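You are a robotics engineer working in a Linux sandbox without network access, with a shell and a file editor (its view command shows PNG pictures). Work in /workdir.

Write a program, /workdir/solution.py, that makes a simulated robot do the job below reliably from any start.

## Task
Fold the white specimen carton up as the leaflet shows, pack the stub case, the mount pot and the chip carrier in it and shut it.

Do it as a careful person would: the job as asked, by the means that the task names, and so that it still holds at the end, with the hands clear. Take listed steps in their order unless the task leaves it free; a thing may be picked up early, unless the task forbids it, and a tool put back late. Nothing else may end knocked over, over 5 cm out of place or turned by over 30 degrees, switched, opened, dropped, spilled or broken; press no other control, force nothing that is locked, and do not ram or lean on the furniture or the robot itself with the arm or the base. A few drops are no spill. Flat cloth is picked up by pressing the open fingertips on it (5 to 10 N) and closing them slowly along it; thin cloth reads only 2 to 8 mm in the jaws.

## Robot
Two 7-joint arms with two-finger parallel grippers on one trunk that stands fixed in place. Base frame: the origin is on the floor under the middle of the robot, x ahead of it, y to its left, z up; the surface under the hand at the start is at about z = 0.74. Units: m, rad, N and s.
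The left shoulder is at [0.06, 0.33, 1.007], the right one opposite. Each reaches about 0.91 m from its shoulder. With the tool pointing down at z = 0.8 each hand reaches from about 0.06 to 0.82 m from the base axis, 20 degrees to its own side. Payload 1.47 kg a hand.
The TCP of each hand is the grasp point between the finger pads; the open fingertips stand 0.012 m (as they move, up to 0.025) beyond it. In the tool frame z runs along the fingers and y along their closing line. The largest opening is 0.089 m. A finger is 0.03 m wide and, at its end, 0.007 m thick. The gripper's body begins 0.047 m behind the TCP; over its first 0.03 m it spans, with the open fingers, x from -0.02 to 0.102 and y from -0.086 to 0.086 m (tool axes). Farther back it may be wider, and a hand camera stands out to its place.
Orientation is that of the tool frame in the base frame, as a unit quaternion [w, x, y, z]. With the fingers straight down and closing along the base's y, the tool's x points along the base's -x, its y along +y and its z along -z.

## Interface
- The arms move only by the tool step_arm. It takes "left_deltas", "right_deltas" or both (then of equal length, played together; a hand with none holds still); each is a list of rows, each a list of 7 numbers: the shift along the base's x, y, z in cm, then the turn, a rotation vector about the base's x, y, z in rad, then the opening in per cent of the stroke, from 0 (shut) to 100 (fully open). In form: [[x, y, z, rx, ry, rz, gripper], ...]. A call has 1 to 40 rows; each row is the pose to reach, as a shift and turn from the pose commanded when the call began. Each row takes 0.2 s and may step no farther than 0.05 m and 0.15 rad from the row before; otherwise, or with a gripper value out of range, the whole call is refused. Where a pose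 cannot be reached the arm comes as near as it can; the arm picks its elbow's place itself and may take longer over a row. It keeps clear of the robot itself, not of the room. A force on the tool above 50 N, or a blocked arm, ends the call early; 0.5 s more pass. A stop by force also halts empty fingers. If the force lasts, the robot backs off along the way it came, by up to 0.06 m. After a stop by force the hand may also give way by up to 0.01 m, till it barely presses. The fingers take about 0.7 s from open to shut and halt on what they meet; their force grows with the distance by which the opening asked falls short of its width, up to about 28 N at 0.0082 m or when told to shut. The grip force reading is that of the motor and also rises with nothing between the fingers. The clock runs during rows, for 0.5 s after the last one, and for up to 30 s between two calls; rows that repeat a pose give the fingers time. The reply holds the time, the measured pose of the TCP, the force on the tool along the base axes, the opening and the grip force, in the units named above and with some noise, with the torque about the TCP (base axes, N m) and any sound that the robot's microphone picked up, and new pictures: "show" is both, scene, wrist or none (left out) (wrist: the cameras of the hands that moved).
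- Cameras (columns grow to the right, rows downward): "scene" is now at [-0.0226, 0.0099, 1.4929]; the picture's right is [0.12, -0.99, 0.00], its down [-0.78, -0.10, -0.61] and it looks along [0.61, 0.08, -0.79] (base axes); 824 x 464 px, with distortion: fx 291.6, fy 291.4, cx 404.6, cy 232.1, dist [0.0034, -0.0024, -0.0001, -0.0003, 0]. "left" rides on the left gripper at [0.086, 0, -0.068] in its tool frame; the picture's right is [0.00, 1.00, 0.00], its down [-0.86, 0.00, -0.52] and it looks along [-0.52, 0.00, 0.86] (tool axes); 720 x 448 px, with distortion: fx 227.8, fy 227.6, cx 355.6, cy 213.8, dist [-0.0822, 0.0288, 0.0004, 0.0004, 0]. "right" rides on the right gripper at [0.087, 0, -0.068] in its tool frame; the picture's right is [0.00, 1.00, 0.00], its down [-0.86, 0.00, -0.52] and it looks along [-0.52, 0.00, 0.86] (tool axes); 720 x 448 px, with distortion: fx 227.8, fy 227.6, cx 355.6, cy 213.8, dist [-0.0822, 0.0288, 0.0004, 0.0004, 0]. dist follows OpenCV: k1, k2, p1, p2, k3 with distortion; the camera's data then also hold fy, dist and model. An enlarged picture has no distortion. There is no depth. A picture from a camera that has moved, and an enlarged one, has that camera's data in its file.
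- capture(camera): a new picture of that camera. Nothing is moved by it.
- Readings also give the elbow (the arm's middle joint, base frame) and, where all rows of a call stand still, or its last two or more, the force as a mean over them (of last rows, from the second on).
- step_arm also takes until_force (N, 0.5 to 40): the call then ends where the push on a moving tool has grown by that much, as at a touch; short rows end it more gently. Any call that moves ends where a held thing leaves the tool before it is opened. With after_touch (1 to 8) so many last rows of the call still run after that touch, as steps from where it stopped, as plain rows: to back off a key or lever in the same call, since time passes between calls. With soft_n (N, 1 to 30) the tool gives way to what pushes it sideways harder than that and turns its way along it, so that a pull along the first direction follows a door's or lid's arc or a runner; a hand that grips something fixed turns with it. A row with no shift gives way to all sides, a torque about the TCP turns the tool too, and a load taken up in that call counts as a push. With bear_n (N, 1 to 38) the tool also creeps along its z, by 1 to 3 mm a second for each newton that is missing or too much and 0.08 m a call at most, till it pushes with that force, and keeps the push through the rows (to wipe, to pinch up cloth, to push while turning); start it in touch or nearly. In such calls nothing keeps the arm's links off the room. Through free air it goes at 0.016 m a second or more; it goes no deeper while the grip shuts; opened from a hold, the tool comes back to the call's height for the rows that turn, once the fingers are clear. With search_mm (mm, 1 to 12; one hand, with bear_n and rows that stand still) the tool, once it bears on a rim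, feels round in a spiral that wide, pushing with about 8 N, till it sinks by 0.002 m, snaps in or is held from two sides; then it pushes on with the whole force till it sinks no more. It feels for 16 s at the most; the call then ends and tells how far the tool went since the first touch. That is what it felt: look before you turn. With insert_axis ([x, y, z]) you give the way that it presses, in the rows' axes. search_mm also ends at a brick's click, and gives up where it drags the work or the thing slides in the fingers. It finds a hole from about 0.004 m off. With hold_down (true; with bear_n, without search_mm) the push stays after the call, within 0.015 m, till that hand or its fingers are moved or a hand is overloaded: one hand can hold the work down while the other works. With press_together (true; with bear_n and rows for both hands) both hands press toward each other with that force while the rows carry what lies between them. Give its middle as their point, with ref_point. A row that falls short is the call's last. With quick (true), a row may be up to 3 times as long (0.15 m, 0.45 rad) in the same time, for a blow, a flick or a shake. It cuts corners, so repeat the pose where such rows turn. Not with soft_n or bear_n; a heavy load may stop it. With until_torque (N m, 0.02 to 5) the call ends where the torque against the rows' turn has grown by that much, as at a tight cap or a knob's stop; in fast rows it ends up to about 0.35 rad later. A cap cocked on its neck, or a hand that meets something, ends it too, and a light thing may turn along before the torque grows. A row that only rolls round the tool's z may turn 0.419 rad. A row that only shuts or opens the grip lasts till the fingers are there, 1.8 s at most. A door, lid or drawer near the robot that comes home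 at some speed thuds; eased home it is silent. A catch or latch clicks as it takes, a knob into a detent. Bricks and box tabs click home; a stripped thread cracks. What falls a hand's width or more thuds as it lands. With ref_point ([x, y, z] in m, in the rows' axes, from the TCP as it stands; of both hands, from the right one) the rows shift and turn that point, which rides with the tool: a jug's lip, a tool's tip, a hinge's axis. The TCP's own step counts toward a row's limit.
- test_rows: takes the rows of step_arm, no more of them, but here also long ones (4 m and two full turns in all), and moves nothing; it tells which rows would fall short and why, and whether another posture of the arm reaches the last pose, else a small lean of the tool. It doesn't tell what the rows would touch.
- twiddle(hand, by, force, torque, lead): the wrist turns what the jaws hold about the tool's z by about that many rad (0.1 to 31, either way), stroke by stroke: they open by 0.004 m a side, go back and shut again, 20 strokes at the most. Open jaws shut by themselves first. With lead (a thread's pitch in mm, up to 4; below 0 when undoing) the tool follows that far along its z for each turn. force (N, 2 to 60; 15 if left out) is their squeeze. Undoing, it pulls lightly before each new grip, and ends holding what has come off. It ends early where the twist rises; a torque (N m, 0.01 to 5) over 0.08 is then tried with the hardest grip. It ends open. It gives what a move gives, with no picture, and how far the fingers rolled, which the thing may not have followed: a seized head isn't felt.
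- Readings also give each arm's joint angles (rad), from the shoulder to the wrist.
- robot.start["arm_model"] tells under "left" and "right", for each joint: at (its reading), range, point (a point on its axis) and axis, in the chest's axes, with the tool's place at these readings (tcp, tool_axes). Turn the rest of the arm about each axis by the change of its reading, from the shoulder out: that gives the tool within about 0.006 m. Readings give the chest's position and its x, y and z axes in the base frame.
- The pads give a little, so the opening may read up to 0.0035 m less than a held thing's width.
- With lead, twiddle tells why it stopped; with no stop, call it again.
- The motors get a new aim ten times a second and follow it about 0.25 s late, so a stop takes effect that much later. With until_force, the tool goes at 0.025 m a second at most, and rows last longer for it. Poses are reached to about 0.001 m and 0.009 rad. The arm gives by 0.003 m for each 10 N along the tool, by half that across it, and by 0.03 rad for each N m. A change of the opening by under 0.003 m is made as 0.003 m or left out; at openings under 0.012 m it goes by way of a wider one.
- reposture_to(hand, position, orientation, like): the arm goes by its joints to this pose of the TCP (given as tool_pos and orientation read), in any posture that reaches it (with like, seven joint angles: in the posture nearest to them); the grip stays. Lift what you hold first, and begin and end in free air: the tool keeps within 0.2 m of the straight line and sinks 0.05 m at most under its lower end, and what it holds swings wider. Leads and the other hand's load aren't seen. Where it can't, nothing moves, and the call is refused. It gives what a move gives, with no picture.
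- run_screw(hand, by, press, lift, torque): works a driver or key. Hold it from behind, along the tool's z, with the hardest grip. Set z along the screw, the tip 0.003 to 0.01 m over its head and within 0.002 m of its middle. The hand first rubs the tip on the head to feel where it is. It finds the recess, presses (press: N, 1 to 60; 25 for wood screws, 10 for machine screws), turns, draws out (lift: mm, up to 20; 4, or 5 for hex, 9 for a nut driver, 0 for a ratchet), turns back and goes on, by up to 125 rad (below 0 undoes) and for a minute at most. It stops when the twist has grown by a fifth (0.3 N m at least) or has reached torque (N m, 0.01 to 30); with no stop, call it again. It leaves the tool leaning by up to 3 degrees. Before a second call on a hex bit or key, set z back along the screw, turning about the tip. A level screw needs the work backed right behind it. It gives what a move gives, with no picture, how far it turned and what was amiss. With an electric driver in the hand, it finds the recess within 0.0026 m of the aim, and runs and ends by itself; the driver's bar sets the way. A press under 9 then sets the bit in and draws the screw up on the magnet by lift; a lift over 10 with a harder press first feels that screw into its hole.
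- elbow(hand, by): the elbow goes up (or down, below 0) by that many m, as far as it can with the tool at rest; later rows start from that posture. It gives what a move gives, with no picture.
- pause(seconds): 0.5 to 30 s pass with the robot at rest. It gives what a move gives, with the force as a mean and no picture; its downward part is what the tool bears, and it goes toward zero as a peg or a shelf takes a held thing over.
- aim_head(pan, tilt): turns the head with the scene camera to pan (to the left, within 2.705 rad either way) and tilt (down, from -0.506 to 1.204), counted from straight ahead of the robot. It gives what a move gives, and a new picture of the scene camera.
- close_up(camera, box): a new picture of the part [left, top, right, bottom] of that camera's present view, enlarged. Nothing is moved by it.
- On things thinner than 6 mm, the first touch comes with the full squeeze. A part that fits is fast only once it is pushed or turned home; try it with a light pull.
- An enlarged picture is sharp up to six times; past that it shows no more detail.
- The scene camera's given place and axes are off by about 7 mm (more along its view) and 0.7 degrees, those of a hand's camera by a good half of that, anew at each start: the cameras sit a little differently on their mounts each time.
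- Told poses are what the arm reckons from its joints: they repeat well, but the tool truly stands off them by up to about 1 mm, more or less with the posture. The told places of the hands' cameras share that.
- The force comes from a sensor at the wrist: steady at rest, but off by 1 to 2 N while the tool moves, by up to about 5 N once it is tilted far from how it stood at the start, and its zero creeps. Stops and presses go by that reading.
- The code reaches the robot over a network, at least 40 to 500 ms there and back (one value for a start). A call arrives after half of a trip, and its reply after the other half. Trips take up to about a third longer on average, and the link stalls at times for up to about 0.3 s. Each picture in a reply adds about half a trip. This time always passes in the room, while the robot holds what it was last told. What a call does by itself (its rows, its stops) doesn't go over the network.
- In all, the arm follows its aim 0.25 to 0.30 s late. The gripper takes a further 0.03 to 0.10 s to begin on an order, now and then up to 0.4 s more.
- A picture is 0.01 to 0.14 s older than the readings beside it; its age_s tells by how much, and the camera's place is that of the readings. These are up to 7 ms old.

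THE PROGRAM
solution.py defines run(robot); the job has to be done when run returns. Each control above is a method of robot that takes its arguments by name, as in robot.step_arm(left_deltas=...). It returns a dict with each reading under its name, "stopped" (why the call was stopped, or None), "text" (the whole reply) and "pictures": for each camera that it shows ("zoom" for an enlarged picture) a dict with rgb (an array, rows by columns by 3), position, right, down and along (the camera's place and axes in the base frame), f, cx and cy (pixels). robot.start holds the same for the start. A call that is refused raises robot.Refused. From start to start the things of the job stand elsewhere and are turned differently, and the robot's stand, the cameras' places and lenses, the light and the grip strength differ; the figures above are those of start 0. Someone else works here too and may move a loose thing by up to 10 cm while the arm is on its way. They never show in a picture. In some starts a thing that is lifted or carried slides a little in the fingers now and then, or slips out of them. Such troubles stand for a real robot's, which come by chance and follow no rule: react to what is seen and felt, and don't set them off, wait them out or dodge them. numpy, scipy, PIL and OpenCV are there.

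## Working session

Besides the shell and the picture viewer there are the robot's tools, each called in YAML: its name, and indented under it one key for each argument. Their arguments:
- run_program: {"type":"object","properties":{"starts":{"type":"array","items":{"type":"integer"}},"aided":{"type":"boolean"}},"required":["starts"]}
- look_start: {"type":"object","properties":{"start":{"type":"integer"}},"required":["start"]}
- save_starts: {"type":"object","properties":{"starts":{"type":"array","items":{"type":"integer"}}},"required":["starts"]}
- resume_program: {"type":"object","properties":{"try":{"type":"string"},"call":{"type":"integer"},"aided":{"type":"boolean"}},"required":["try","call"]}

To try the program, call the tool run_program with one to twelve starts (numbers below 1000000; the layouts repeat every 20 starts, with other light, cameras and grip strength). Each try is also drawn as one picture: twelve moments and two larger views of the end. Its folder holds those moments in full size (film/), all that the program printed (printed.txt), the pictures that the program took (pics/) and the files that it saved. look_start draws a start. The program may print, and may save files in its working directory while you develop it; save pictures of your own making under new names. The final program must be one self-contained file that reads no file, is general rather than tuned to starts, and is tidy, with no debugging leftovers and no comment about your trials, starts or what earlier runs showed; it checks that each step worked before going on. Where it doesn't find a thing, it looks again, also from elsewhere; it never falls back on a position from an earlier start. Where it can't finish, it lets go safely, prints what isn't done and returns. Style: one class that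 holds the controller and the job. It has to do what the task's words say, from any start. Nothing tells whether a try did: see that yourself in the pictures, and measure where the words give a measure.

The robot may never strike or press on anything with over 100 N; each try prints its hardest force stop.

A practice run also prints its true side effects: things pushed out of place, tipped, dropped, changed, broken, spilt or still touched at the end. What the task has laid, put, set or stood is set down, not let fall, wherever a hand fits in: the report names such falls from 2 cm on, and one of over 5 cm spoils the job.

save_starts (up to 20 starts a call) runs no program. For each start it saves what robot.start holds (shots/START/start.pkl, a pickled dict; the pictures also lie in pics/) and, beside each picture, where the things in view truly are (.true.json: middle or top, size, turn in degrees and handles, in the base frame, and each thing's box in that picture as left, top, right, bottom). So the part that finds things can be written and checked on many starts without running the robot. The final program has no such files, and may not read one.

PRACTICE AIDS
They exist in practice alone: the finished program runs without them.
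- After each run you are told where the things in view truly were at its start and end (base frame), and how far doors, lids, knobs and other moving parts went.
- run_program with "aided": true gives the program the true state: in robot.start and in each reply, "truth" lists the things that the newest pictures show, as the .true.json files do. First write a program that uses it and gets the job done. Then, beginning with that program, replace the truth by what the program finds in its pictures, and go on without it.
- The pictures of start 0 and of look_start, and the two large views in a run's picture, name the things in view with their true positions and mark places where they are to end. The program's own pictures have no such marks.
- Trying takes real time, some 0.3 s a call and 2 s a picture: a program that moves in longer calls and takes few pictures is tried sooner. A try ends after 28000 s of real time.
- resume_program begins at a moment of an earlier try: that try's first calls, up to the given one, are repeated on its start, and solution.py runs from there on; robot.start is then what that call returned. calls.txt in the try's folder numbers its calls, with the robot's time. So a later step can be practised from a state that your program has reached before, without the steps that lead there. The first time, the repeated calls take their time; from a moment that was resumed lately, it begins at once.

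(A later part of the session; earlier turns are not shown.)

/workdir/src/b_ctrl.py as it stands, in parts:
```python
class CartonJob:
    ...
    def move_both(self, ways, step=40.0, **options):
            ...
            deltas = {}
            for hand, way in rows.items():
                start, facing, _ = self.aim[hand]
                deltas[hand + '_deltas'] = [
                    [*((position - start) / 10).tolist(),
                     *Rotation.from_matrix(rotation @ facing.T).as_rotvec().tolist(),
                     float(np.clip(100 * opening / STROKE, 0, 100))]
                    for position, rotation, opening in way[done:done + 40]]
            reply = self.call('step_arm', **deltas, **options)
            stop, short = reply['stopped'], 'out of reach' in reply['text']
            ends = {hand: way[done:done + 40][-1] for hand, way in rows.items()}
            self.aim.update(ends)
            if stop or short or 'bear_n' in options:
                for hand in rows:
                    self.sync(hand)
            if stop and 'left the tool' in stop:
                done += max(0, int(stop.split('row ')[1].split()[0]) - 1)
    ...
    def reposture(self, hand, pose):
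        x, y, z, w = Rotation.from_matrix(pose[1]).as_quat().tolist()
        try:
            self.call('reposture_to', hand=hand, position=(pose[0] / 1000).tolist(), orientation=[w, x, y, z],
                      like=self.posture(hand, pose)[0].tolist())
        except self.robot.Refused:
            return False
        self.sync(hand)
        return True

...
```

run_program:
  starts: [100,221,342,463,584,705,826,947,1068,1189]

```text
start 100: the program ran to its end; ended at 740 s after 466 calls; force stops 0; side effects: none; picture: runs/068_start100/film.png
truly, at the start (base frame, m): white specimen carton middle [0.503, -0.01, 0.741], turned 0.0 degrees; stub case middle [0.767, 0.145, 0.75], turned -102.0 degrees; white specimen carton inside top [0.503, -0.008, 0.743], turned 0.0 degrees; mount pot middle [0.737, -0.027, 0.75], turned -111.0 degrees; chip carrier middle [0.727, -0.148, 0.749], turned 54.0 degrees; white specimen carton inner wall middle [0.503, -0.17, 0.741], turned to 0.0 degrees (shut 90.0, open 0.0); white specimen carton wall top middle [0.503, -0.143, 0.741], turned to 0.0 degrees (shut 90.0, open 0.0); white specimen carton front wall middle [0.503, -0.116, 0.741], turned to -0.0 degrees (shut 90.0, open 0.0); white specimen carton left lid wing middle [0.407, 0.199, 0.741], turned to 0.0 degrees (shut 90.0, open 0.0); white specimen carton right front ear middle [0.609, -0.117, 0.741], turned to -0.0 degrees (shut 90.0, open 0.0); white specimen carton lid middle [0.503, 0.196, 0.741], turned to 0.0 degrees (shut 90.0, open 0.0); white specimen carton left front ear middle [0.398, -0.117, 0.741], turned to -0.0 degrees (shut 90.0, open 0.0); white specimen carton lid flap middle [0.503, 0.292, 0.741], turned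 to -0.0 degrees (shut 90.0, open 0.0); white specimen carton left back ear middle [0.398, 0.095, 0.741], turned to 0.0 degrees (shut 90.0, open 0.0); white specimen carton back wall middle [0.503, 0.096, 0.741], turned to 0.0 degrees (shut 90.0, open 0.0); white specimen carton right lid wing middle [0.598, 0.199, 0.741], turned to 0.0 degrees (shut 90.0, open 0.0)
truly, at the end (base frame, m): white specimen carton middle [0.51, -0.101, 0.741], turned 3.0 degrees; stub case middle [0.476, -0.102, 0.753], turned -86.0 degrees; white specimen carton inside top [0.51, -0.099, 0.743], turned 3.0 degrees; mount pot middle [0.542, -0.067, 0.753], turned -77.0 degrees; chip carrier middle [0.545, -0.123, 0.752], turned 93.0 degrees; white specimen carton left front ear middle [0.462, -0.182, 0.766], turned to 89.6 degrees (shut 90.0, open 0.0); white specimen carton wall top middle [0.515, -0.179, 0.789], turned to 93.8 degrees (shut 90.0, open 0.0); white specimen carton front wall middle [0.515, -0.182, 0.766], turned to 89.4 degrees (shut 90.0, open 0.0); white specimen carton inner wall middle [0.515, -0.175, 0.765], turned to 85.3 degrees (shut 90.0, open 0.0); white specimen carton lid flap middle [0.514, -0.171, 0.765], turned to 85.4 degrees (shut 90.0, open 0.0); white specimen carton left side middle [0.429, -0.105, 0.766], turned to 89.7 degrees (shut 90.0, open 0.0); white specimen carton left lid wing middle [0.433, -0.101, 0.768], turned to 88.4 degrees (shut 90.0, open 0.0); white specimen carton right front ear middle [0.567, -0.176, 0.766], turned to 89.6 degrees (shut 90.0, open 0.0); white specimen carton lid middle [0.51, -0.094, 0.787], turned to 94.3 degrees (shut 90.0, open 0.0); white specimen carton left back ear middle [0.451, -0.025, 0.766], turned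 to 89.4 degrees (shut 90.0, open 0.0); new target middle [0.69, -0.42, 0.759], turned -90.0 degrees
truly, parts that move: white specimen carton inner wall turns from 90 (shut) to 0 (open) degrees: 0 at the start, 0 to 107.3 on the way, 85.3 at the end; white specimen carton wall top turns from 90 (shut) to 0 (open) degrees: 0 at the start, -0.1 to 96.4 on the way, 93.8 at the end; white specimen carton front wall turns from 90 (shut) to 0 (open) degrees: -0 at the start, -1.6 to 94.3 on the way, 89.4 at the end; white specimen carton left lid wing turns from 90 (shut) to 0 (open) degrees: 0 at the start, 0 to 167.6 on the way, 88.4 at the end; white specimen carton right front ear turns from 90 (shut) to 0 (open) degrees: -0 at the start, -3.2 to 156 on the way, 89.6 at the end; white specimen carton lid turns from 90 (shut) to 0 (open) degrees: 0 at the start, -0.2 to 94.3 on the way, 94.3 at the end; white specimen carton left front ear turns from 90 (shut) to 0 (open) degrees: -0 at the start, -2.7 to 157.5 on the way, 89.6 at the end; white specimen carton lid flap turns from 90 (shut) to 0 (open) degrees: -0 at the start, -0 to 136.2 on the way, 85.4 at the end
pack the mount pot: the mount pot has slipped out
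pack the mount pot: the mount pot has slipped out
The carton is packed and shut.

start 221: the program ran to its end; ended at 681 s after 403 calls; force stops 0; side effects: none; picture: runs/068_start221/film.png
truly, at the start (base frame, m): white specimen carton middle [0.428, 0.057, 0.741], turned -11.0 degrees; stub case middle [0.67, 0.15, 0.75], turned 135.0 degrees; white specimen carton inside top [0.428, 0.059, 0.743], turned -11.0 degrees; mount pot middle [0.644, -0.021, 0.75], turned 17.0 degrees; chip carrier middle [0.652, -0.13, 0.749], turned 96.0 degrees; white specimen carton back wall middle [0.448, 0.161, 0.741], turned to 0.0 degrees (shut 90.0, open 0.0); white specimen carton inner wall middle [0.399, -0.1, 0.741], turned to 0.0 degrees (shut 90.0, open 0.0); white specimen carton wall top middle [0.404, -0.074, 0.741], turned to 0.0 degrees (shut 90.0, open 0.0); white specimen carton left back ear middle [0.344, 0.18, 0.741], turned to 0.0 degrees (shut 90.0, open 0.0); white specimen carton lid middle [0.466, 0.26, 0.741], turned to 0.0 degrees (shut 90.0, open 0.0); white specimen carton front wall middle [0.409, -0.047, 0.741], turned to -0.0 degrees (shut 90.0, open 0.0); white specimen carton right back ear middle [0.551, 0.141, 0.741], turned to 0.0 degrees (shut 90.0, open 0.0); white specimen carton right front ear middle [0.512, -0.068, 0.741], turned to -0.0 degrees (shut 90.0, open 0.0); white specimen carton left side middle [0.324, 0.077, 0.741], turned to -0.0 degrees (shut 90.0, open 0.0); white specimen carton left lid wing middle [0.373, 0.281, 0.741], turned to 0.0 degrees (shut 90.0, open 0.0); white specimen carton right side middle [0.532, 0.038, 0.741], turned to -0.0 degrees (shut 90.0, open 0.0)
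truly, at the end (base frame, m): white specimen carton middle [0.453, -0.084, 0.741], turned -1.0 degrees; stub case middle [0.418, -0.083, 0.753], turned 89.0 degrees; white specimen carton inside top [0.453, -0.082, 0.743], turned -1.0 degrees; mount pot middle [0.488, -0.053, 0.753], turned 20.0 degrees; chip carrier middle [0.486, -0.11, 0.752], turned 89.0 degrees; white specimen carton wall top middle [0.452, -0.163, 0.789], turned to 94.4 degrees (shut 90.0, open 0.0); white specimen carton front wall middle [0.452, -0.166, 0.766], turned to 89.4 degrees (shut 90.0, open 0.0); white specimen carton inner wall middle [0.452, -0.159, 0.765], turned to 84.8 degrees (shut 90.0, open 0.0); white specimen carton lid flap middle [0.452, -0.154, 0.763], turned to 84.7 degrees (shut 90.0, open 0.0); new target middle [0.59, -0.42, 0.759], turned -90.0 degrees; white specimen carton right front ear middle [0.505, -0.163, 0.766], turned to 89.6 degrees (shut 90.0, open 0.0); white specimen carton left side middle [0.372, -0.083, 0.766], turned to 89.7 degrees (shut 90.0, open 0.0); white specimen carton left lid wing middle [0.376, -0.078, 0.768], turned to 89.1 degrees (shut 90.0, open 0.0); white specimen carton lid middle [0.453, -0.077, 0.786], turned to 94.9 degrees (shut 90.0, open 0.0); white specimen carton right side middle [0.535, -0.085, 0.766], turned to 89.7 degrees (shut 90.0, open 0.0); white specimen carton right lid wing middle [0.53, -0.08, 0.768], turned to 90.6 degrees (shut 90.0, open 0.0)
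truly, parts that move: white specimen carton back wall turns from 90 (shut) to 0 (open) degrees: 0 at the start, -1.5 to 90.8 on the way, 87.5 at the end; white specimen carton inner wall turns from 90 (shut) to 0 (open) degrees: 0 at the start, 0 to 107.4 on the way, 84.8 at the end; white specimen carton wall top turns from 90 (shut) to 0 (open) degrees: 0 at the start, -0.1 to 98.7 on the way, 94.4 at the end; white specimen carton left back ear turns from 90 (shut) to 0 (open) degrees: 0 at the start, -2.2 to 172 on the way, 89.4 at the end; white specimen carton lid turns from 90 (shut) to 0 (open) degrees: 0 at the start, -0.3 to 94.9 on the way, 94.9 at the end; white specimen carton front wall turns from 90 (shut) to 0 (open) degrees: -0 at the start, -2.1 to 90.6 on the way, 89.4 at the end; white specimen carton right back ear turns from 90 (shut) to 0 (open) degrees: 0 at the start, -3.1 to 172 on the way, 89.4 at the end; white specimen carton right front ear turns from 90 (shut) to 0 (open) degrees: -0 at the start, -3.2 to 156.6 on the way, 89.6 at the end
The carton is packed and shut.

start 342: the program ran to its end; ended at 682 s after 402 calls; force stops 0; side effects: none; picture: runs/068_start342/film.png
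truly, at the start (base frame, m): white specimen carton middle [0.467, 0.082, 0.741], turned 20.0 degrees; stub case middle [0.624, 0.261, 0.75], turned -125.0 degrees; white specimen carton inside top [0.466, 0.084, 0.743], turned 20.0 degrees; mount pot middle [0.663, 0.103, 0.75], turned -49.0 degrees; chip carrier middle [0.632, -0.129, 0.749], turned 92.0 degrees; white specimen carton inner wall middle [0.522, -0.068, 0.741], turned to 0.0 degrees (shut 90.0, open 0.0); white specimen carton wall top middle [0.512, -0.043, 0.741], turned to 0.0 degrees (shut 90.0, open 0.0); white specimen carton front wall middle [0.503, -0.017, 0.741], turned to -0.0 degrees (shut 90.0, open 0.0); new target middle [0.59, -0.37, 0.759], turned -90.0 degrees; white specimen carton left front ear middle [0.405, -0.055, 0.741], turned to -0.0 degrees (shut 90.0, open 0.0); white specimen carton right front ear middle [0.603, 0.018, 0.741], turned to -0.0 degrees (shut 90.0, open 0.0); white specimen carton lid middle [0.396, 0.276, 0.741], turned to 0.0 degrees (shut 90.0, open 0.0); white specimen carton left lid wing middle [0.305, 0.246, 0.741], turned to 0.0 degrees (shut 90.0, open 0.0); white specimen carton back wall middle [0.43, 0.181, 0.741], turned to 0.0 degrees (shut 90.0, open 0.0); white specimen carton lid flap middle [0.363, 0.366, 0.741], turned to -0.0 degrees (shut 90.0, open 0.0); white specimen carton right lid wing middle [0.484, 0.311, 0.741], turned to 0.0 degrees (shut 90.0, open 0.0)
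truly, at the end (base frame, m): white specimen carton middle [0.464, -0.068, 0.741], turned 2.0 degrees; stub case middle [0.43, -0.067, 0.753], turned -88.0 degrees; white specimen carton inside top [0.464, -0.067, 0.743], turned 2.0 degrees; mount pot middle [0.497, -0.04, 0.753], turned -12.0 degrees; chip carrier middle [0.499, -0.093, 0.752], turned 92.0 degrees; white specimen carton wall top middle [0.467, -0.147, 0.789], turned to 92.4 degrees (shut 90.0, open 0.0); white specimen carton front wall middle [0.467, -0.15, 0.766], turned to 89.4 degrees (shut 90.0, open 0.0); new target middle [0.59, -0.37, 0.759], turned -90.0 degrees; white specimen carton inner wall middle [0.467, -0.143, 0.766], turned to 86.7 degrees (shut 90.0, open 0.0); white specimen carton lid flap middle [0.466, -0.139, 0.766], turned to 85.8 degrees (shut 90.0, open 0.0); white specimen carton right front ear middle [0.519, -0.145, 0.766], turned to 89.6 degrees (shut 90.0, open 0.0); white specimen carton left side middle [0.382, -0.071, 0.766], turned to 89.5 degrees (shut 90.0, open 0.0); white specimen carton left lid wing middle [0.387, -0.067, 0.769], turned to 89.6 degrees (shut 90.0, open 0.0); white specimen carton lid middle [0.464, -0.061, 0.788], turned to 93.8 degrees (shut 90.0, open 0.0); white specimen carton left back ear middle [0.406, 0.008, 0.766], turned to 89.4 degrees (shut 90.0, open 0.0); white specimen carton right lid wing middle [0.541, -0.061, 0.769], turned to 90.1 degrees (shut 90.0, open 0.0)
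truly, parts that move: white specimen carton inner wall turns from 90 (shut) to 0 (open) degrees: 0 at the start, 0 to 109.3 on the way, 86.7 at the end; white specimen carton wall top turns from 90 (shut) to 0 (open) degrees: 0 at the start, -0.2 to 98.1 on the way, 92.4 at the end; white specimen carton front wall turns from 90 (shut) to 0 (open) degrees: -0 at the start, -2.3 to 92 on the way, 89.4 at the end; white specimen carton left front ear turns from 90 (shut) to 0 (open) degrees: -0 at the start, -2.4 to 157.5 on the way, 89.6 at the end; white specimen carton right front ear turns from 90 (shut) to 0 (open) degrees: -0 at the start, -3.4 to 157.2 on the way, 89.6 at the end; white specimen carton lid turns from 90 (shut) to 0 (open) degrees: 0 at the start, -0.2 to 93.8 on the way, 93.8 at the end; white specimen carton left lid wing turns from 90 (shut) to 0 (open) degrees: 0 at the start, 0 to 168.5 on the way, 89.6 at the end; white specimen carton back wall turns from 90 (shut) to 0 (open) degrees: 0 at the start, -1.6 to 90.8 on the way, 87.5 at the end
The carton is packed and shut.

start 463: the program ran to its end; ended at 688 s after 437 calls; force stops 0; side effects: none; picture: runs/068_start463/film.png
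truly, at the start (base frame, m): white specimen carton middle [0.518, -0.119, 0.741], turned 33.0 degrees; stub case middle [0.626, 0.115, 0.75], turned 6.0 degrees; white specimen carton inside top [0.517, -0.118, 0.743], turned 33.0 degrees; mount pot middle [0.694, 0.001, 0.75], turned -157.0 degrees; chip carrier middle [0.739, -0.104, 0.749], turned 53.0 degrees; white specimen carton lid flap middle [0.354, 0.134, 0.741], turned to 0.0 degrees (shut 90.0, open 0.0); white specimen carton right lid wing middle [0.484, 0.108, 0.741], turned to 0.0 degrees (shut 90.0, open 0.0); white specimen carton left front ear middle [0.488, -0.267, 0.741], turned to -0.0 degrees (shut 90.0, open 0.0); white specimen carton lid middle [0.406, 0.054, 0.741], turned to 0.0 degrees (shut 90.0, open 0.0); white specimen carton left side middle [0.429, -0.177, 0.741], turned to 0.0 degrees (shut 90.0, open 0.0); white specimen carton front wall middle [0.576, -0.208, 0.741], turned to -0.0 degrees (shut 90.0, open 0.0); white specimen carton wall top middle [0.59, -0.231, 0.741], turned to 0.0 degrees (shut 90.0, open 0.0); white specimen carton inner wall middle [0.605, -0.254, 0.741], turned to 0.0 degrees (shut 90.0, open 0.0); white specimen carton right back ear middle [0.549, 0.026, 0.741], turned to 0.0 degrees (shut 90.0, open 0.0); white specimen carton left lid wing middle [0.324, 0.004, 0.741], turned to 0.0 degrees (shut 90.0, open 0.0); white specimen carton back wall middle [0.46, -0.031, 0.741], turned to 0.0 degrees (shut 90.0, open 0.0)
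truly, at the end (base frame, m): white specimen carton middle [0.457, -0.069, 0.741], turned 3.0 degrees; stub case middle [0.422, -0.07, 0.753], turned 93.0 degrees; white specimen carton inside top [0.456, -0.067, 0.743], turned 3.0 degrees; mount pot middle [0.489, -0.039, 0.753], turned -153.0 degrees; chip carrier middle [0.492, -0.091, 0.752], turned 3.0 degrees; white specimen carton left front ear middle [0.409, -0.15, 0.766], turned to 89.6 degrees (shut 90.0, open 0.0); white specimen carton wall top middle [0.461, -0.147, 0.79], turned to 90.0 degrees (shut 90.0, open 0.0); white specimen carton front wall middle [0.461, -0.151, 0.766], turned to 89.4 degrees (shut 90.0, open 0.0); white specimen carton inner wall middle [0.461, -0.144, 0.766], turned to 89.1 degrees (shut 90.0, open 0.0); white specimen carton lid flap middle [0.461, -0.139, 0.768], turned to 86.5 degrees (shut 90.0, open 0.0); white specimen carton right front ear middle [0.514, -0.144, 0.766], turned to 89.6 degrees (shut 90.0, open 0.0); white specimen carton left side middle [0.375, -0.074, 0.766], turned to 89.4 degrees (shut 90.0, open 0.0); white specimen carton left lid wing middle [0.38, -0.069, 0.77], turned to 90.7 degrees (shut 90.0, open 0.0); white specimen carton lid middle [0.456, -0.062, 0.788], turned to 93.2 degrees (shut 90.0, open 0.0); new target middle [0.64, -0.47, 0.759], turned -90.0 degrees; white specimen carton right lid wing middle [0.533, -0.06, 0.77], turned to 90.9 degrees (shut 90.0, open 0.0)
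truly, parts that move: white specimen carton lid flap turns from 90 (shut) to 0 (open) degrees: 0 at the start, 0 to 137 on the way, 86.5 at the end; white specimen carton right lid wing turns from 90 (shut) to 0 (open) degrees: 0 at the start, 0 to 172 on the way, 90.9 at the end; white specimen carton left front ear turns from 90 (shut) to 0 (open) degrees: -0 at the start, -1.8 to 155.2 on the way, 89.6 at the end; white specimen carton lid turns from 90 (shut) to 0 (open) degrees: 0 at the start, -0.2 to 93.2 on the way, 93.2 at the end; white specimen carton left side turns from 90 (shut) to 0 (open) degrees: 0 at the start, 0 to 135.4 on the way, 89.4 at the end; white specimen carton front wall turns from 90 (shut) to 0 (open) degrees: -0 at the start, -1.8 to 93 on the way, 89.4 at the end; white specimen carton wall top turns from 90 (shut) to 0 (open) degrees: 0 at the start, -0.2 to 90 on the way, 90 at the end; white specimen carton inner wall turns from 90 (shut) to 0 (open) degrees: 0 at the start, 0 to 110.5 on the way, 89.1 at the end
pack the chip carrier: the chip carrier has slipped out
The carton is packed and shut.

start 584: the program ran to its end; ended at 751 s after 403 calls; force stops 0; side effects: none; picture: runs/068_start584/film.png
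truly, at the start (base frame, m): white specimen carton middle [0.44, -0.132, 0.741], turned 3.0 degrees; stub case middle [0.576, 0.205, 0.75], turned -9.0 degrees; white specimen carton inside top [0.44, -0.13, 0.743], turned 3.0 degrees; mount pot middle [0.594, -0.085, 0.75], turned -149.0 degrees; chip carrier middle [0.62, -0.192, 0.749], turned -99.0 degrees; white specimen carton inner wall middle [0.448, -0.292, 0.741], turned to 0.0 degrees (shut 90.0, open 0.0); white specimen carton wall top middle [0.447, -0.265, 0.741], turned to 0.0 degrees (shut 90.0, open 0.0); white specimen carton front wall middle [0.445, -0.238, 0.741], turned to -0.0 degrees (shut 90.0, open 0.0); new target middle [0.54, -0.42, 0.759], turned -90.0 degrees; white specimen carton left front ear middle [0.34, -0.244, 0.741], turned to -0.0 degrees (shut 90.0, open 0.0); white specimen carton lid middle [0.43, 0.074, 0.741], turned to 0.0 degrees (shut 90.0, open 0.0); white specimen carton left lid wing middle [0.334, 0.072, 0.741], turned to 0.0 degrees (shut 90.0, open 0.0); white specimen carton right front ear middle [0.551, -0.234, 0.741], turned to -0.0 degrees (shut 90.0, open 0.0); white specimen carton lid flap middle [0.425, 0.17, 0.741], turned to -0.0 degrees (shut 90.0, open 0.0); white specimen carton back wall middle [0.435, -0.026, 0.741], turned to 0.0 degrees (shut 90.0, open 0.0); white specimen carton left back ear middle [0.33, -0.032, 0.741], turned to 0.0 degrees (shut 90.0, open 0.0)
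truly, at the end (base frame, m): white specimen carton middle [0.417, -0.118, 0.741], turned 1.0 degrees; stub case middle [0.383, -0.119, 0.753], turned 91.0 degrees; white specimen carton inside top [0.417, -0.116, 0.743], turned 1.0 degrees; mount pot middle [0.449, -0.087, 0.753], turned 157.0 degrees; chip carrier middle [0.451, -0.146, 0.752], turned -89.0 degrees; white specimen carton wall top middle [0.418, -0.197, 0.789], turned to 93.4 degrees (shut 90.0, open 0.0); white specimen carton front wall middle [0.418, -0.2, 0.766], turned to 89.4 degrees (shut 90.0, open 0.0); white specimen carton inner wall middle [0.418, -0.193, 0.765], turned to 85.8 degrees (shut 90.0, open 0.0); white specimen carton lid flap middle [0.418, -0.188, 0.765], turned to 85.3 degrees (shut 90.0, open 0.0); new target middle [0.54, -0.42, 0.759], turned -90.0 degrees; white specimen carton right front ear middle [0.471, -0.196, 0.766], turned to 89.6 degrees (shut 90.0, open 0.0); white specimen carton left side middle [0.335, -0.12, 0.766], turned to 89.7 degrees (shut 90.0, open 0.0); white specimen carton left lid wing middle [0.34, -0.115, 0.768], turned to 90.9 degrees (shut 90.0, open 0.0); white specimen carton lid middle [0.417, -0.111, 0.787], turned to 94.3 degrees (shut 90.0, open 0.0); white specimen carton right lid wing middle [0.494, -0.112, 0.768], turned to 91.5 degrees (shut 90.0, open 0.0); white specimen carton right side middle [0.499, -0.117, 0.766], turned to 89.7 degrees (shut 90.0, open 0.0)
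truly, parts that move: white specimen carton inner wall turns from 90 (shut) to 0 (open) degrees: 0 at the start, 0 to 109.6 on the way, 85.8 at the end; white specimen carton wall top turns from 90 (shut) to 0 (open) degrees: 0 at the start, -0.2 to 98 on the way, 93.4 at the end; white specimen carton front wall turns from 90 (shut) to 0 (open) degrees: -0 at the start, -1.4 to 92.9 on the way, 89.4 at the end; white specimen carton left front ear turns from 90 (shut) to 0 (open) degrees: -0 at the start, -1.8 to 157.1 on the way, 89.6 at the end; white specimen carton lid turns from 90 (shut) to 0 (open) degrees: 0 at the start, -0.3 to 94.3 on the way, 94.3 at the end; white specimen carton left lid wing turns from 90 (shut) to 0 (open) degrees: 0 at the start, 0 to 172 on the way, 90.9 at the end; white specimen carton right front ear turns from 90 (shut) to 0 (open) degrees: -0 at the start, -4.1 to 156 on the way, 89.6 at the end; white specimen carton lid flap turns from 90 (shut) to 0 (open) degrees: -0 at the start, -0 to 137 on the way, 85.3 at the end
The carton is packed and shut.

start 705: the program ran to its end; ended at 751 s after 400 calls; force stops 0; side effects: none; picture: runs/068_start705/film.png
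truly, at the start (base frame, m): white specimen carton middle [0.477, 0.003, 0.741], turned 23.0 degrees; stub case middle [0.622, 0.169, 0.75], turned -2.0 degrees; white specimen carton inside top [0.476, 0.005, 0.743], turned 23.0 degrees; mount pot middle [0.627, 0.277, 0.75], turned -160.0 degrees; chip carrier middle [0.654, 0.079, 0.749], turned -142.0 degrees; white specimen carton inner wall middle [0.539, -0.144, 0.741], turned to 0.0 degrees (shut 90.0, open 0.0); white specimen carton wall top middle [0.528, -0.12, 0.741], turned to 0.0 degrees (shut 90.0, open 0.0); white specimen carton front wall middle [0.518, -0.094, 0.741], turned to -0.0 degrees (shut 90.0, open 0.0); white specimen carton left front ear middle [0.421, -0.137, 0.741], turned to -0.0 degrees (shut 90.0, open 0.0); white specimen carton right lid wing middle [0.483, 0.233, 0.741], turned to 0.0 degrees (shut 90.0, open 0.0); white specimen carton lid flap middle [0.359, 0.282, 0.741], turned to -0.0 degrees (shut 90.0, open 0.0); white specimen carton lid middle [0.396, 0.193, 0.741], turned to 0.0 degrees (shut 90.0, open 0.0); white specimen carton right front ear middle [0.615, -0.055, 0.741], turned to -0.0 degrees (shut 90.0, open 0.0); new target middle [0.54, -0.37, 0.759], turned -90.0 degrees; white specimen carton left side middle [0.379, -0.038, 0.741], turned to -0.0 degrees (shut 90.0, open 0.0); white specimen carton right back ear middle [0.533, 0.141, 0.741], turned to 0.0 degrees (shut 90.0, open 0.0)
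truly, at the end (base frame, m): white specimen carton middle [0.451, -0.095, 0.741], turned 2.0 degrees; stub case middle [0.416, -0.095, 0.753], turned 92.0 degrees; white specimen carton inside top [0.451, -0.093, 0.743], turned 2.0 degrees; mount pot middle [0.484, -0.065, 0.753], turned -153.0 degrees; chip carrier middle [0.485, -0.12, 0.752], turned -88.0 degrees; new target middle [0.54, -0.37, 0.759], turned -90.0 degrees; white specimen carton wall top middle [0.454, -0.173, 0.789], turned to 93.6 degrees (shut 90.0, open 0.0); white specimen carton front wall middle [0.454, -0.177, 0.766], turned to 89.4 degrees (shut 90.0, open 0.0); white specimen carton inner wall middle [0.454, -0.17, 0.765], turned to 85.5 degrees (shut 90.0, open 0.0); white specimen carton lid flap middle [0.454, -0.165, 0.766], turned to 85.9 degrees (shut 90.0, open 0.0); white specimen carton right front ear middle [0.507, -0.171, 0.766], turned to 89.6 degrees (shut 90.0, open 0.0); white specimen carton left side middle [0.37, -0.098, 0.766], turned to 89.7 degrees (shut 90.0, open 0.0); white specimen carton left lid wing middle [0.375, -0.094, 0.769], turned to 91.4 degrees (shut 90.0, open 0.0); white specimen carton lid middle [0.451, -0.088, 0.788], turned to 93.8 degrees (shut 90.0, open 0.0); white specimen carton right lid wing middle [0.528, -0.088, 0.769], turned to 91.7 degrees (shut 90.0, open 0.0); white specimen carton right side middle [0.533, -0.092, 0.766], turned to 89.7 degrees (shut 90.0, open 0.0)
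truly, parts that move: white specimen carton inner wall turns from 90 (shut) to 0 (open) degrees: 0 at the start, 0 to 108.1 on the way, 85.5 at the end; white specimen carton wall top turns from 90 (shut) to 0 (open) degrees: 0 at the start, -0.2 to 98.2 on the way, 93.6 at the end; white specimen carton front wall turns from 90 (shut) to 0 (open) degrees: -0 at the start, -1.3 to 92.5 on the way, 89.4 at the end; white specimen carton left front ear turns from 90 (shut) to 0 (open) degrees: -0 at the start, -1 to 156.8 on the way, 89.6 at the end; white specimen carton right lid wing turns from 90 (shut) to 0 (open) degrees: 0 at the start, 0 to 172 on the way, 91.7 at the end; white specimen carton lid flap turns from 90 (shut) to 0 (open) degrees: -0 at the start, -0 to 137.1 on the way, 85.9 at the end; white specimen carton lid turns from 90 (shut) to 0 (open) degrees: 0 at the start, -0.2 to 93.8 on the way, 93.8 at the end; white specimen carton right front ear turns from 90 (shut) to 0 (open) degrees: -0 at the start, -3.2 to 157.3 on the way, 89.6 at the end
The carton is packed and shut.

start 826: the program ran to its end; ended at 818 s after 405 calls; force stops 0; side effects: none; picture: runs/068_start826/film.png
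truly, at the start (base frame, m): white specimen carton middle [0.506, -0.143, 0.741], turned 16.0 degrees; stub case middle [0.695, 0.133, 0.75], turned -135.0 degrees; white specimen carton inside top [0.505, -0.141, 0.743], turned 16.0 degrees; mount pot middle [0.691, -0.038, 0.75], turned -23.0 degrees; chip carrier middle [0.721, -0.132, 0.749], turned -128.0 degrees; white specimen carton lid middle [0.45, 0.056, 0.741], turned to 0.0 degrees (shut 90.0, open 0.0); white specimen carton lid flap middle [0.424, 0.148, 0.741], turned to 0.0 degrees (shut 90.0, open 0.0); white specimen carton right lid wing middle [0.541, 0.085, 0.741], turned to 0.0 degrees (shut 90.0, open 0.0); white specimen carton left lid wing middle [0.357, 0.033, 0.741], turned to 0.0 degrees (shut 90.0, open 0.0); white specimen carton back wall middle [0.477, -0.041, 0.741], turned to 0.0 degrees (shut 90.0, open 0.0); white specimen carton right back ear middle [0.579, -0.013, 0.741], turned to 0.0 degrees (shut 90.0, open 0.0); white specimen carton left back ear middle [0.376, -0.07, 0.741], turned to 0.0 degrees (shut 90.0, open 0.0); white specimen carton left front ear middle [0.433, -0.275, 0.741], turned to -0.0 degrees (shut 90.0, open 0.0); white specimen carton left side middle [0.404, -0.172, 0.741], turned to -0.0 degrees (shut 90.0, open 0.0); white specimen carton right side middle [0.607, -0.114, 0.741], turned to -0.0 degrees (shut 90.0, open 0.0); white specimen carton front wall middle [0.535, -0.245, 0.741], turned to -0.0 degrees (shut 90.0, open 0.0)
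truly, at the end (base frame, m): white specimen carton middle [0.499, -0.105, 0.741], turned 1.0 degrees; stub case middle [0.466, -0.106, 0.753], turned -88.0 degrees; white specimen carton inside top [0.499, -0.103, 0.743], turned 1.0 degrees; mount pot middle [0.531, -0.073, 0.753], turned -28.0 degrees; chip carrier middle [0.533, -0.128, 0.752], turned -178.0 degrees; white specimen carton wall top middle [0.501, -0.183, 0.789], turned to 93.7 degrees (shut 90.0, open 0.0); white specimen carton front wall middle [0.501, -0.186, 0.766], turned to 89.4 degrees (shut 90.0, open 0.0); white specimen carton inner wall middle [0.501, -0.179, 0.765], turned to 85.4 degrees (shut 90.0, open 0.0); white specimen carton lid flap middle [0.501, -0.175, 0.765], turned to 85.5 degrees (shut 90.0, open 0.0); white specimen carton left side middle [0.417, -0.107, 0.766], turned to 89.6 degrees (shut 90.0, open 0.0); white specimen carton left lid wing middle [0.422, -0.102, 0.769], turned to 90.8 degrees (shut 90.0, open 0.0); white specimen carton right front ear middle [0.553, -0.182, 0.766], turned to 89.6 degrees (shut 90.0, open 0.0); white specimen carton lid middle [0.499, -0.097, 0.787], turned to 94.2 degrees (shut 90.0, open 0.0); new target middle [0.64, -0.47, 0.759], turned -90.0 degrees; white specimen carton left back ear middle [0.442, -0.028, 0.766], turned to 89.5 degrees (shut 90.0, open 0.0); white specimen carton right lid wing middle [0.576, -0.098, 0.769], turned to 91.0 degrees (shut 90.0, open 0.0)
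truly, parts that move: white specimen carton lid turns from 90 (shut) to 0 (open) degrees: 0 at the start, -0.2 to 94.2 on the way, 94.2 at the end; white specimen carton lid flap turns from 90 (shut) to 0 (open) degrees: 0 at the start, 0 to 136.6 on the way, 85.5 at the end; white specimen carton right lid wing turns from 90 (shut) to 0 (open) degrees: 0 at the start, 0 to 169.1 on the way, 91 at the end; white specimen carton left lid wing turns from 90 (shut) to 0 (open) degrees: 0 at the start, 0 to 171.2 on the way, 90.8 at the end; white specimen carton back wall turns from 90 (shut) to 0 (open) degrees: 0 at the start, -1.4 to 90.9 on the way, 87.5 at the end; white specimen carton right back ear turns from 90 (shut) to 0 (open) degrees: 0 at the start, -2.4 to 172 on the way, 89.5 at the end; white specimen carton left back ear turns from 90 (shut) to 0 (open) degrees: 0 at the start, -2 to 172 on the way, 89.5 at the end; white specimen carton left front ear turns from 90 (shut) to 0 (open) degrees: -0 at the start, -2 to 156.6 on the way, 89.6 at the end
The carton is packed and shut.

start 947: the program ran to its end; ended at 742 s after 425 calls; force stops 0; side effects: none; picture: runs/068_start947/film.png
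truly, at the start (base frame, m): white specimen carton middle [0.402, 0.092, 0.741], turned 27.0 degrees; stub case middle [0.588, 0.152, 0.75], turned 101.0 degrees; white specimen carton inside top [0.401, 0.093, 0.743], turned 27.0 degrees; mount pot middle [0.655, 0.048, 0.75], turned -128.0 degrees; chip carrier middle [0.574, -0.116, 0.749], turned 92.0 degrees; white specimen carton right lid wing middle [0.393, 0.322, 0.741], turned to 0.0 degrees (shut 90.0, open 0.0); white specimen carton right back ear middle [0.449, 0.233, 0.741], turned to 0.0 degrees (shut 90.0, open 0.0); white specimen carton lid middle [0.309, 0.276, 0.741], turned to 0.0 degrees (shut 90.0, open 0.0); white specimen carton back wall middle [0.355, 0.186, 0.741], turned to 0.0 degrees (shut 90.0, open 0.0); white specimen carton inner wall middle [0.474, -0.051, 0.741], turned to 0.0 degrees (shut 90.0, open 0.0); white specimen carton left front ear middle [0.356, -0.052, 0.741], turned to -0.0 degrees (shut 90.0, open 0.0); white specimen carton lid flap middle [0.266, 0.362, 0.741], turned to -0.0 degrees (shut 90.0, open 0.0); white specimen carton wall top middle [0.462, -0.027, 0.741], turned to 0.0 degrees (shut 90.0, open 0.0); white specimen carton right side middle [0.497, 0.139, 0.741], turned to -0.0 degrees (shut 90.0, open 0.0); white specimen carton front wall middle [0.45, -0.003, 0.741], turned to -0.0 degrees (shut 90.0, open 0.0); new target middle [0.54, -0.37, 0.759], turned -90.0 degrees
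truly, at the end (base frame, m): white specimen carton middle [0.405, -0.076, 0.741], turned 3.0 degrees; stub case middle [0.371, -0.079, 0.753], turned 93.0 degrees; white specimen carton inside top [0.405, -0.074, 0.743], turned 3.0 degrees; mount pot middle [0.437, -0.046, 0.753], turned -128.0 degrees; chip carrier middle [0.44, -0.1, 0.752], turned 92.0 degrees; white specimen carton wall top middle [0.409, -0.154, 0.789], turned to 93.1 degrees (shut 90.0, open 0.0); new target middle [0.54, -0.37, 0.759], turned -90.0 degrees; white specimen carton front wall middle [0.409, -0.157, 0.766], turned to 89.4 degrees (shut 90.0, open 0.0); white specimen carton inner wall middle [0.409, -0.15, 0.765], turned to 86.0 degrees (shut 90.0, open 0.0); white specimen carton lid flap middle [0.409, -0.146, 0.764], turned to 85.0 degrees (shut 90.0, open 0.0); white specimen carton right front ear middle [0.462, -0.151, 0.766], turned to 89.6 degrees (shut 90.0, open 0.0); white specimen carton left side middle [0.324, -0.08, 0.766], turned to 89.6 degrees (shut 90.0, open 0.0); white specimen carton left lid wing middle [0.329, -0.075, 0.768], turned to 91.2 degrees (shut 90.0, open 0.0); white specimen carton lid middle [0.405, -0.069, 0.786], turned to 94.7 degrees (shut 90.0, open 0.0); white specimen carton right side middle [0.487, -0.072, 0.766], turned to 89.6 degrees (shut 90.0, open 0.0); white specimen carton right lid wing middle [0.482, -0.067, 0.768], turned to 90.9 degrees (shut 90.0, open 0.0)
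truly, parts that move: white specimen carton right lid wing turns from 90 (shut) to 0 (open) degrees: 0 at the start, 0 to 172 on the way, 90.9 at the end; white specimen carton right back ear turns from 90 (shut) to 0 (open) degrees: 0 at the start, -4.9 to 172 on the way, 89.4 at the end; white specimen carton lid turns from 90 (shut) to 0 (open) degrees: 0 at the start, -0.2 to 94.7 on the way, 94.7 at the end; white specimen carton back wall turns from 90 (shut) to 0 (open) degrees: 0 at the start, -1.7 to 90.9 on the way, 87.5 at the end; white specimen carton inner wall turns from 90 (shut) to 0 (open) degrees: 0 at the start, 0 to 107.5 on the way, 86 at the end; white specimen carton left front ear turns from 90 (shut) to 0 (open) degrees: -0 at the start, -1.8 to 156.9 on the way, 89.6 at the end; white specimen carton lid flap turns from 90 (shut) to 0 (open) degrees: -0 at the start, -0 to 137.1 on the way, 85 at the end; white specimen carton wall top turns from 90 (shut) to 0 (open) degrees: 0 at the start, -0.1 to 98.3 on the way, 93.1 at the end
The carton is packed and shut.

start 1068: the program ran to its end; ended at 756 s after 422 calls; force stops 0; side effects: none; picture: runs/068_start1068/film.png
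truly, at the start (base frame, m): white specimen carton middle [0.347, -0.154, 0.741], turned -17.0 degrees; stub case middle [0.548, 0.106, 0.75], turned -149.0 degrees; white specimen carton inside top [0.347, -0.153, 0.743], turned -17.0 degrees; mount pot middle [0.547, 0.003, 0.75], turned 154.0 degrees; chip carrier middle [0.539, -0.159, 0.749], turned 90.0 degrees; white specimen carton lid flap middle [0.437, 0.134, 0.741], turned to -0.0 degrees (shut 90.0, open 0.0); white specimen carton lid middle [0.409, 0.043, 0.741], turned to 0.0 degrees (shut 90.0, open 0.0); white specimen carton right lid wing middle [0.501, 0.017, 0.741], turned to 0.0 degrees (shut 90.0, open 0.0); white specimen carton left lid wing middle [0.318, 0.074, 0.741], turned to 0.0 degrees (shut 90.0, open 0.0); white specimen carton right front ear middle [0.415, -0.288, 0.741], turned to -0.0 degrees (shut 90.0, open 0.0); white specimen carton back wall middle [0.378, -0.053, 0.741], turned to 0.0 degrees (shut 90.0, open 0.0); white specimen carton right side middle [0.447, -0.186, 0.741], turned to -0.0 degrees (shut 90.0, open 0.0); white specimen carton right back ear middle [0.479, -0.086, 0.741], turned to 0.0 degrees (shut 90.0, open 0.0); white specimen carton front wall middle [0.315, -0.255, 0.741], turned to -0.0 degrees (shut 90.0, open 0.0); white specimen carton wall top middle [0.307, -0.281, 0.741], turned to 0.0 degrees (shut 90.0, open 0.0); new target middle [0.49, -0.47, 0.759], turned -90.0 degrees
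truly, at the end (base frame, m): white specimen carton middle [0.374, -0.083, 0.741], turned 0.0 degrees; stub case middle [0.339, -0.083, 0.753], turned -90.0 degrees; white specimen carton inside top [0.374, -0.081, 0.743], turned 0.0 degrees; mount pot middle [0.407, -0.051, 0.753], turned 69.0 degrees; chip carrier middle [0.407, -0.106, 0.752], turned 0.0 degrees; new target middle [0.49, -0.47, 0.759], turned -90.0 degrees; white specimen carton wall top middle [0.374, -0.161, 0.789], turned to 93.8 degrees (shut 90.0, open 0.0); white specimen carton left front ear middle [0.322, -0.161, 0.766], turned to 89.6 degrees (shut 90.0, open 0.0); white specimen carton front wall middle [0.374, -0.164, 0.766], turned to 89.4 degrees (shut 90.0, open 0.0); white specimen carton inner wall middle [0.374, -0.157, 0.765], turned to 85.3 degrees (shut 90.0, open 0.0); white specimen carton lid flap middle [0.374, -0.153, 0.766], turned to 86.1 degrees (shut 90.0, open 0.0); white specimen carton right front ear middle [0.427, -0.161, 0.766], turned to 89.6 degrees (shut 90.0, open 0.0); white specimen carton lid middle [0.374, -0.076, 0.787], turned to 93.6 degrees (shut 90.0, open 0.0); white specimen carton left side middle [0.292, -0.083, 0.766], turned to 89.7 degrees (shut 90.0, open 0.0); white specimen carton left lid wing middle [0.297, -0.079, 0.769], turned to 89.5 degrees (shut 90.0, open 0.0); white specimen carton right lid wing middle [0.45, -0.078, 0.769], turned to 92.0 degrees (shut 90.0, open 0.0)
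truly, parts that move: white specimen carton lid flap turns from 90 (shut) to 0 (open) degrees: -0 at the start, -0 to 136.8 on the way, 86.1 at the end; white specimen carton lid turns from 90 (shut) to 0 (open) degrees: 0 at the start, -0.3 to 93.6 on the way, 93.6 at the end; white specimen carton right lid wing turns from 90 (shut) to 0 (open) degrees: 0 at the start, 0 to 172 on the way, 92 at the end; white specimen carton left lid wing turns from 90 (shut) to 0 (open) degrees: 0 at the start, 0 to 168.9 on the way, 89.5 at the end; white specimen carton right front ear turns from 90 (shut) to 0 (open) degrees: -0 at the start, -3.7 to 156.6 on the way, 89.6 at the end; white specimen carton back wall turns from 90 (shut) to 0 (open) degrees: 0 at the start, -1.7 to 90.8 on the way, 87.9 at the end; white specimen carton right side turns from 90 (shut) to 0 (open) degrees: -0 at the start, -0 to 136.5 on the way, 89.7 at the end; white specimen carton right back ear turns from 90 (shut) to 0 (open) degrees: 0 at the start, -3.7 to 172 on the way, 93.1 at the end
The carton is packed and shut.

start 1189: the program ran to its end; ended at 773 s after 402 calls; force stops 0; side effects: none; picture: runs/068_start1189/film.png
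truly, at the start (base frame, m): white specimen carton middle [0.355, -0.035, 0.741], turned -12.0 degrees; stub case middle [0.541, 0.024, 0.75], turned -11.0 degrees; white specimen carton inside top [0.355, -0.033, 0.743], turned -12.0 degrees; mount pot middle [0.546, 0.259, 0.75], turned -21.0 degrees; chip carrier middle [0.567, 0.138, 0.749], turned 62.0 degrees; white specimen carton right side middle [0.458, -0.056, 0.741], turned to -0.0 degrees (shut 90.0, open 0.0); white specimen carton right front ear middle [0.437, -0.161, 0.741], turned to -0.0 degrees (shut 90.0, open 0.0); white specimen carton right back ear middle [0.479, 0.047, 0.741], turned to 0.0 degrees (shut 90.0, open 0.0); white specimen carton front wall middle [0.334, -0.138, 0.741], turned to -0.0 degrees (shut 90.0, open 0.0); white specimen carton lid flap middle [0.416, 0.261, 0.741], turned to -0.0 degrees (shut 90.0, open 0.0); white specimen carton wall top middle [0.328, -0.165, 0.741], turned to 0.0 degrees (shut 90.0, open 0.0); white specimen carton back wall middle [0.376, 0.069, 0.741], turned to 0.0 degrees (shut 90.0, open 0.0); white specimen carton inner wall middle [0.323, -0.192, 0.741], turned to 0.0 degrees (shut 90.0, open 0.0); white specimen carton lid middle [0.397, 0.167, 0.741], turned to 0.0 degrees (shut 90.0, open 0.0); white specimen carton right lid wing middle [0.491, 0.151, 0.741], turned to 0.0 degrees (shut 90.0, open 0.0); white specimen carton left side middle [0.251, -0.013, 0.741], turned to -0.0 degrees (shut 90.0, open 0.0)
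truly, at the end (base frame, m): white specimen carton middle [0.398, -0.134, 0.741], turned 3.0 degrees; stub case middle [0.363, -0.137, 0.753], turned -87.0 degrees; white specimen carton inside top [0.398, -0.133, 0.743], turned 3.0 degrees; mount pot middle [0.43, -0.105, 0.753], turned -18.0 degrees; chip carrier middle [0.432, -0.159, 0.752], turned 93.0 degrees; white specimen carton wall top middle [0.401, -0.213, 0.789], turned to 93.2 degrees (shut 90.0, open 0.0); white specimen carton front wall middle [0.402, -0.216, 0.766], turned to 89.4 degrees (shut 90.0, open 0.0); white specimen carton inner wall middle [0.401, -0.209, 0.765], turned to 85.9 degrees (shut 90.0, open 0.0); white specimen carton lid flap middle [0.401, -0.204, 0.764], turned to 85.0 degrees (shut 90.0, open 0.0); white specimen carton right front ear middle [0.454, -0.21, 0.766], turned to 89.6 degrees (shut 90.0, open 0.0); new target middle [0.54, -0.42, 0.759], turned -90.0 degrees; white specimen carton left side middle [0.316, -0.138, 0.766], turned to 89.6 degrees (shut 90.0, open 0.0); white specimen carton left lid wing middle [0.321, -0.133, 0.768], turned to 90.8 degrees (shut 90.0, open 0.0); white specimen carton lid middle [0.397, -0.127, 0.786], turned to 94.7 degrees (shut 90.0, open 0.0); white specimen carton right lid wing middle [0.474, -0.126, 0.768], turned to 91.8 degrees (shut 90.0, open 0.0); white specimen carton right side middle [0.479, -0.13, 0.766], turned to 89.6 degrees (shut 90.0, open 0.0)
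truly, parts that move: white specimen carton right side turns from 90 (shut) to 0 (open) degrees: -0 at the start, -0 to 137.1 on the way, 89.6 at the end; white specimen carton right front ear turns from 90 (shut) to 0 (open) degrees: -0 at the start, -4.8 to 156.1 on the way, 89.6 at the end; white specimen carton right back ear turns from 90 (shut) to 0 (open) degrees: 0 at the start, -4.8 to 172 on the way, 90 at the end; white specimen carton front wall turns from 90 (shut) to 0 (open) degrees: -0 at the start, -2.9 to 91.8 on the way, 89.4 at the end; white specimen carton lid flap turns from 90 (shut) to 0 (open) degrees: -0 at the start, -0 to 135.8 on the way, 85 at the end; white specimen carton wall top turns from 90 (shut) to 0 (open) degrees: 0 at the start, -0.2 to 98.1 on the way, 93.2 at the end; white specimen carton back wall turns from 90 (shut) to 0 (open) degrees: 0 at the start, -1.7 to 90.9 on the way, 87.6 at the end; white specimen carton inner wall turns from 90 (shut) to 0 (open) degrees: 0 at the start, 0 to 109.3 on the way, 85.9 at the end
The carton is packed and shut.
```

View /workdir/runs/068_start100/film.png

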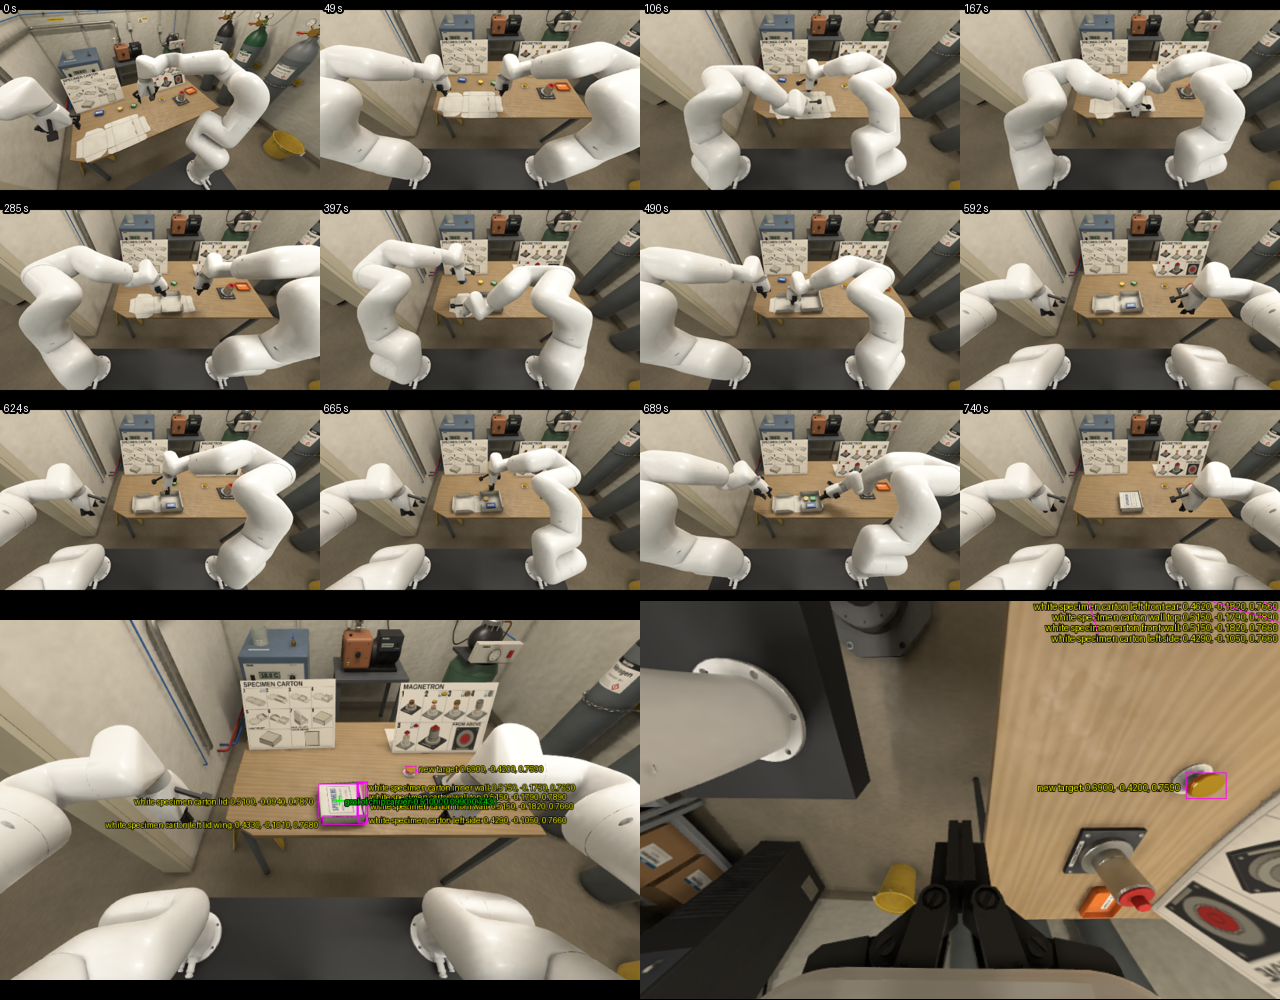

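```bash
cd /workdir; ls runs/068_start100 runs/068_start100/film; ls runs/068_start100/pics | wc -l; sed -n '335,392p' runs/068_start100/calls.txt | tr '\n' '|' | sed 's/step_arm/s/g;s/capture/C/g;s/reposture_to/R/g;s/ s / /g'; echo; sed -n '362,390p' runs/068_start463/calls.txt | tr '\n' '|'| sed 's/step_arm/s/g;s/capture/C/g;s/reposture_to/R/g;s/ s / /g'
```

```text
runs/068_start100:
calls.txt
film
film.png
pics
printed.txt
solution.py

runs/068_start100/film:
00_0s.png
01_49s.png
02_106s.png
03_167s.png
04_285s.png
05_397s.png
06_490s.png
07_592s.png
08_624s.png
09_665s.png
10_689s.png
11_740s.png
306
335 546.1 s|336 547.3 s|337 552.9 s|338 553.0 C|339 553.1 C|340 555.0 s|341 557.4 s|342 558.8 s|343 561.1 s|344 561.2 C|345 564.4 s|346 566.6 R|347 568.5 R|348 569.3 s|349 569.4 C|350 569.5 C|351 573.5 s|352 573.5 C|353 576.5 s|354 576.5 C|355 579.9 s|356 581.5 s|357 583.2 s|358 584.4 s|359 585.8 s|360 587.6 s|361 588.6 s|362 590.9 R|363 591.9 aim_head|364 592.0 C|365 592.9 C|366 593.0 close_up|367 597.0 R|368 598.6 s|369 598.6 C|370 598.7 C|371 601.9 s|372 601.9 C|373 604.2 s|374 604.3 C|375 606.4 s|376 608.0 s|377 609.6 s|378 610.8 s|379 612.4 s|380 613.2 s|381 614.2 s|382 616.5 R|383 617.6 aim_head|384 617.6 C|385 618.6 C|386 618.7 close_up|387 622.0 R|388 623.6 s|389 623.7 C|390 623.8 C|391 627.2 s|392 627.3 C|
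362 577.5 s|363 577.5 C|364 577.6 C|365 580.9 s|366 580.9 C|367 582.6 s|368 582.7 C|369 584.2 s|370 585.6 s|371 587.0 s|372 588.2 s|373 590.2 s|374 591.2 s|375 592.1 s|376 594.4 R|377 595.4 aim_head|378 595.5 C|379 596.4 C|380 596.5 close_up|381 599.7 R|382 601.3 s|383 601.3 C|384 601.4 C|385 603.6 s|386 603.7 C|387 605.4 s|388 605.5 C|389 607.1 s|390 608.5 s|
```

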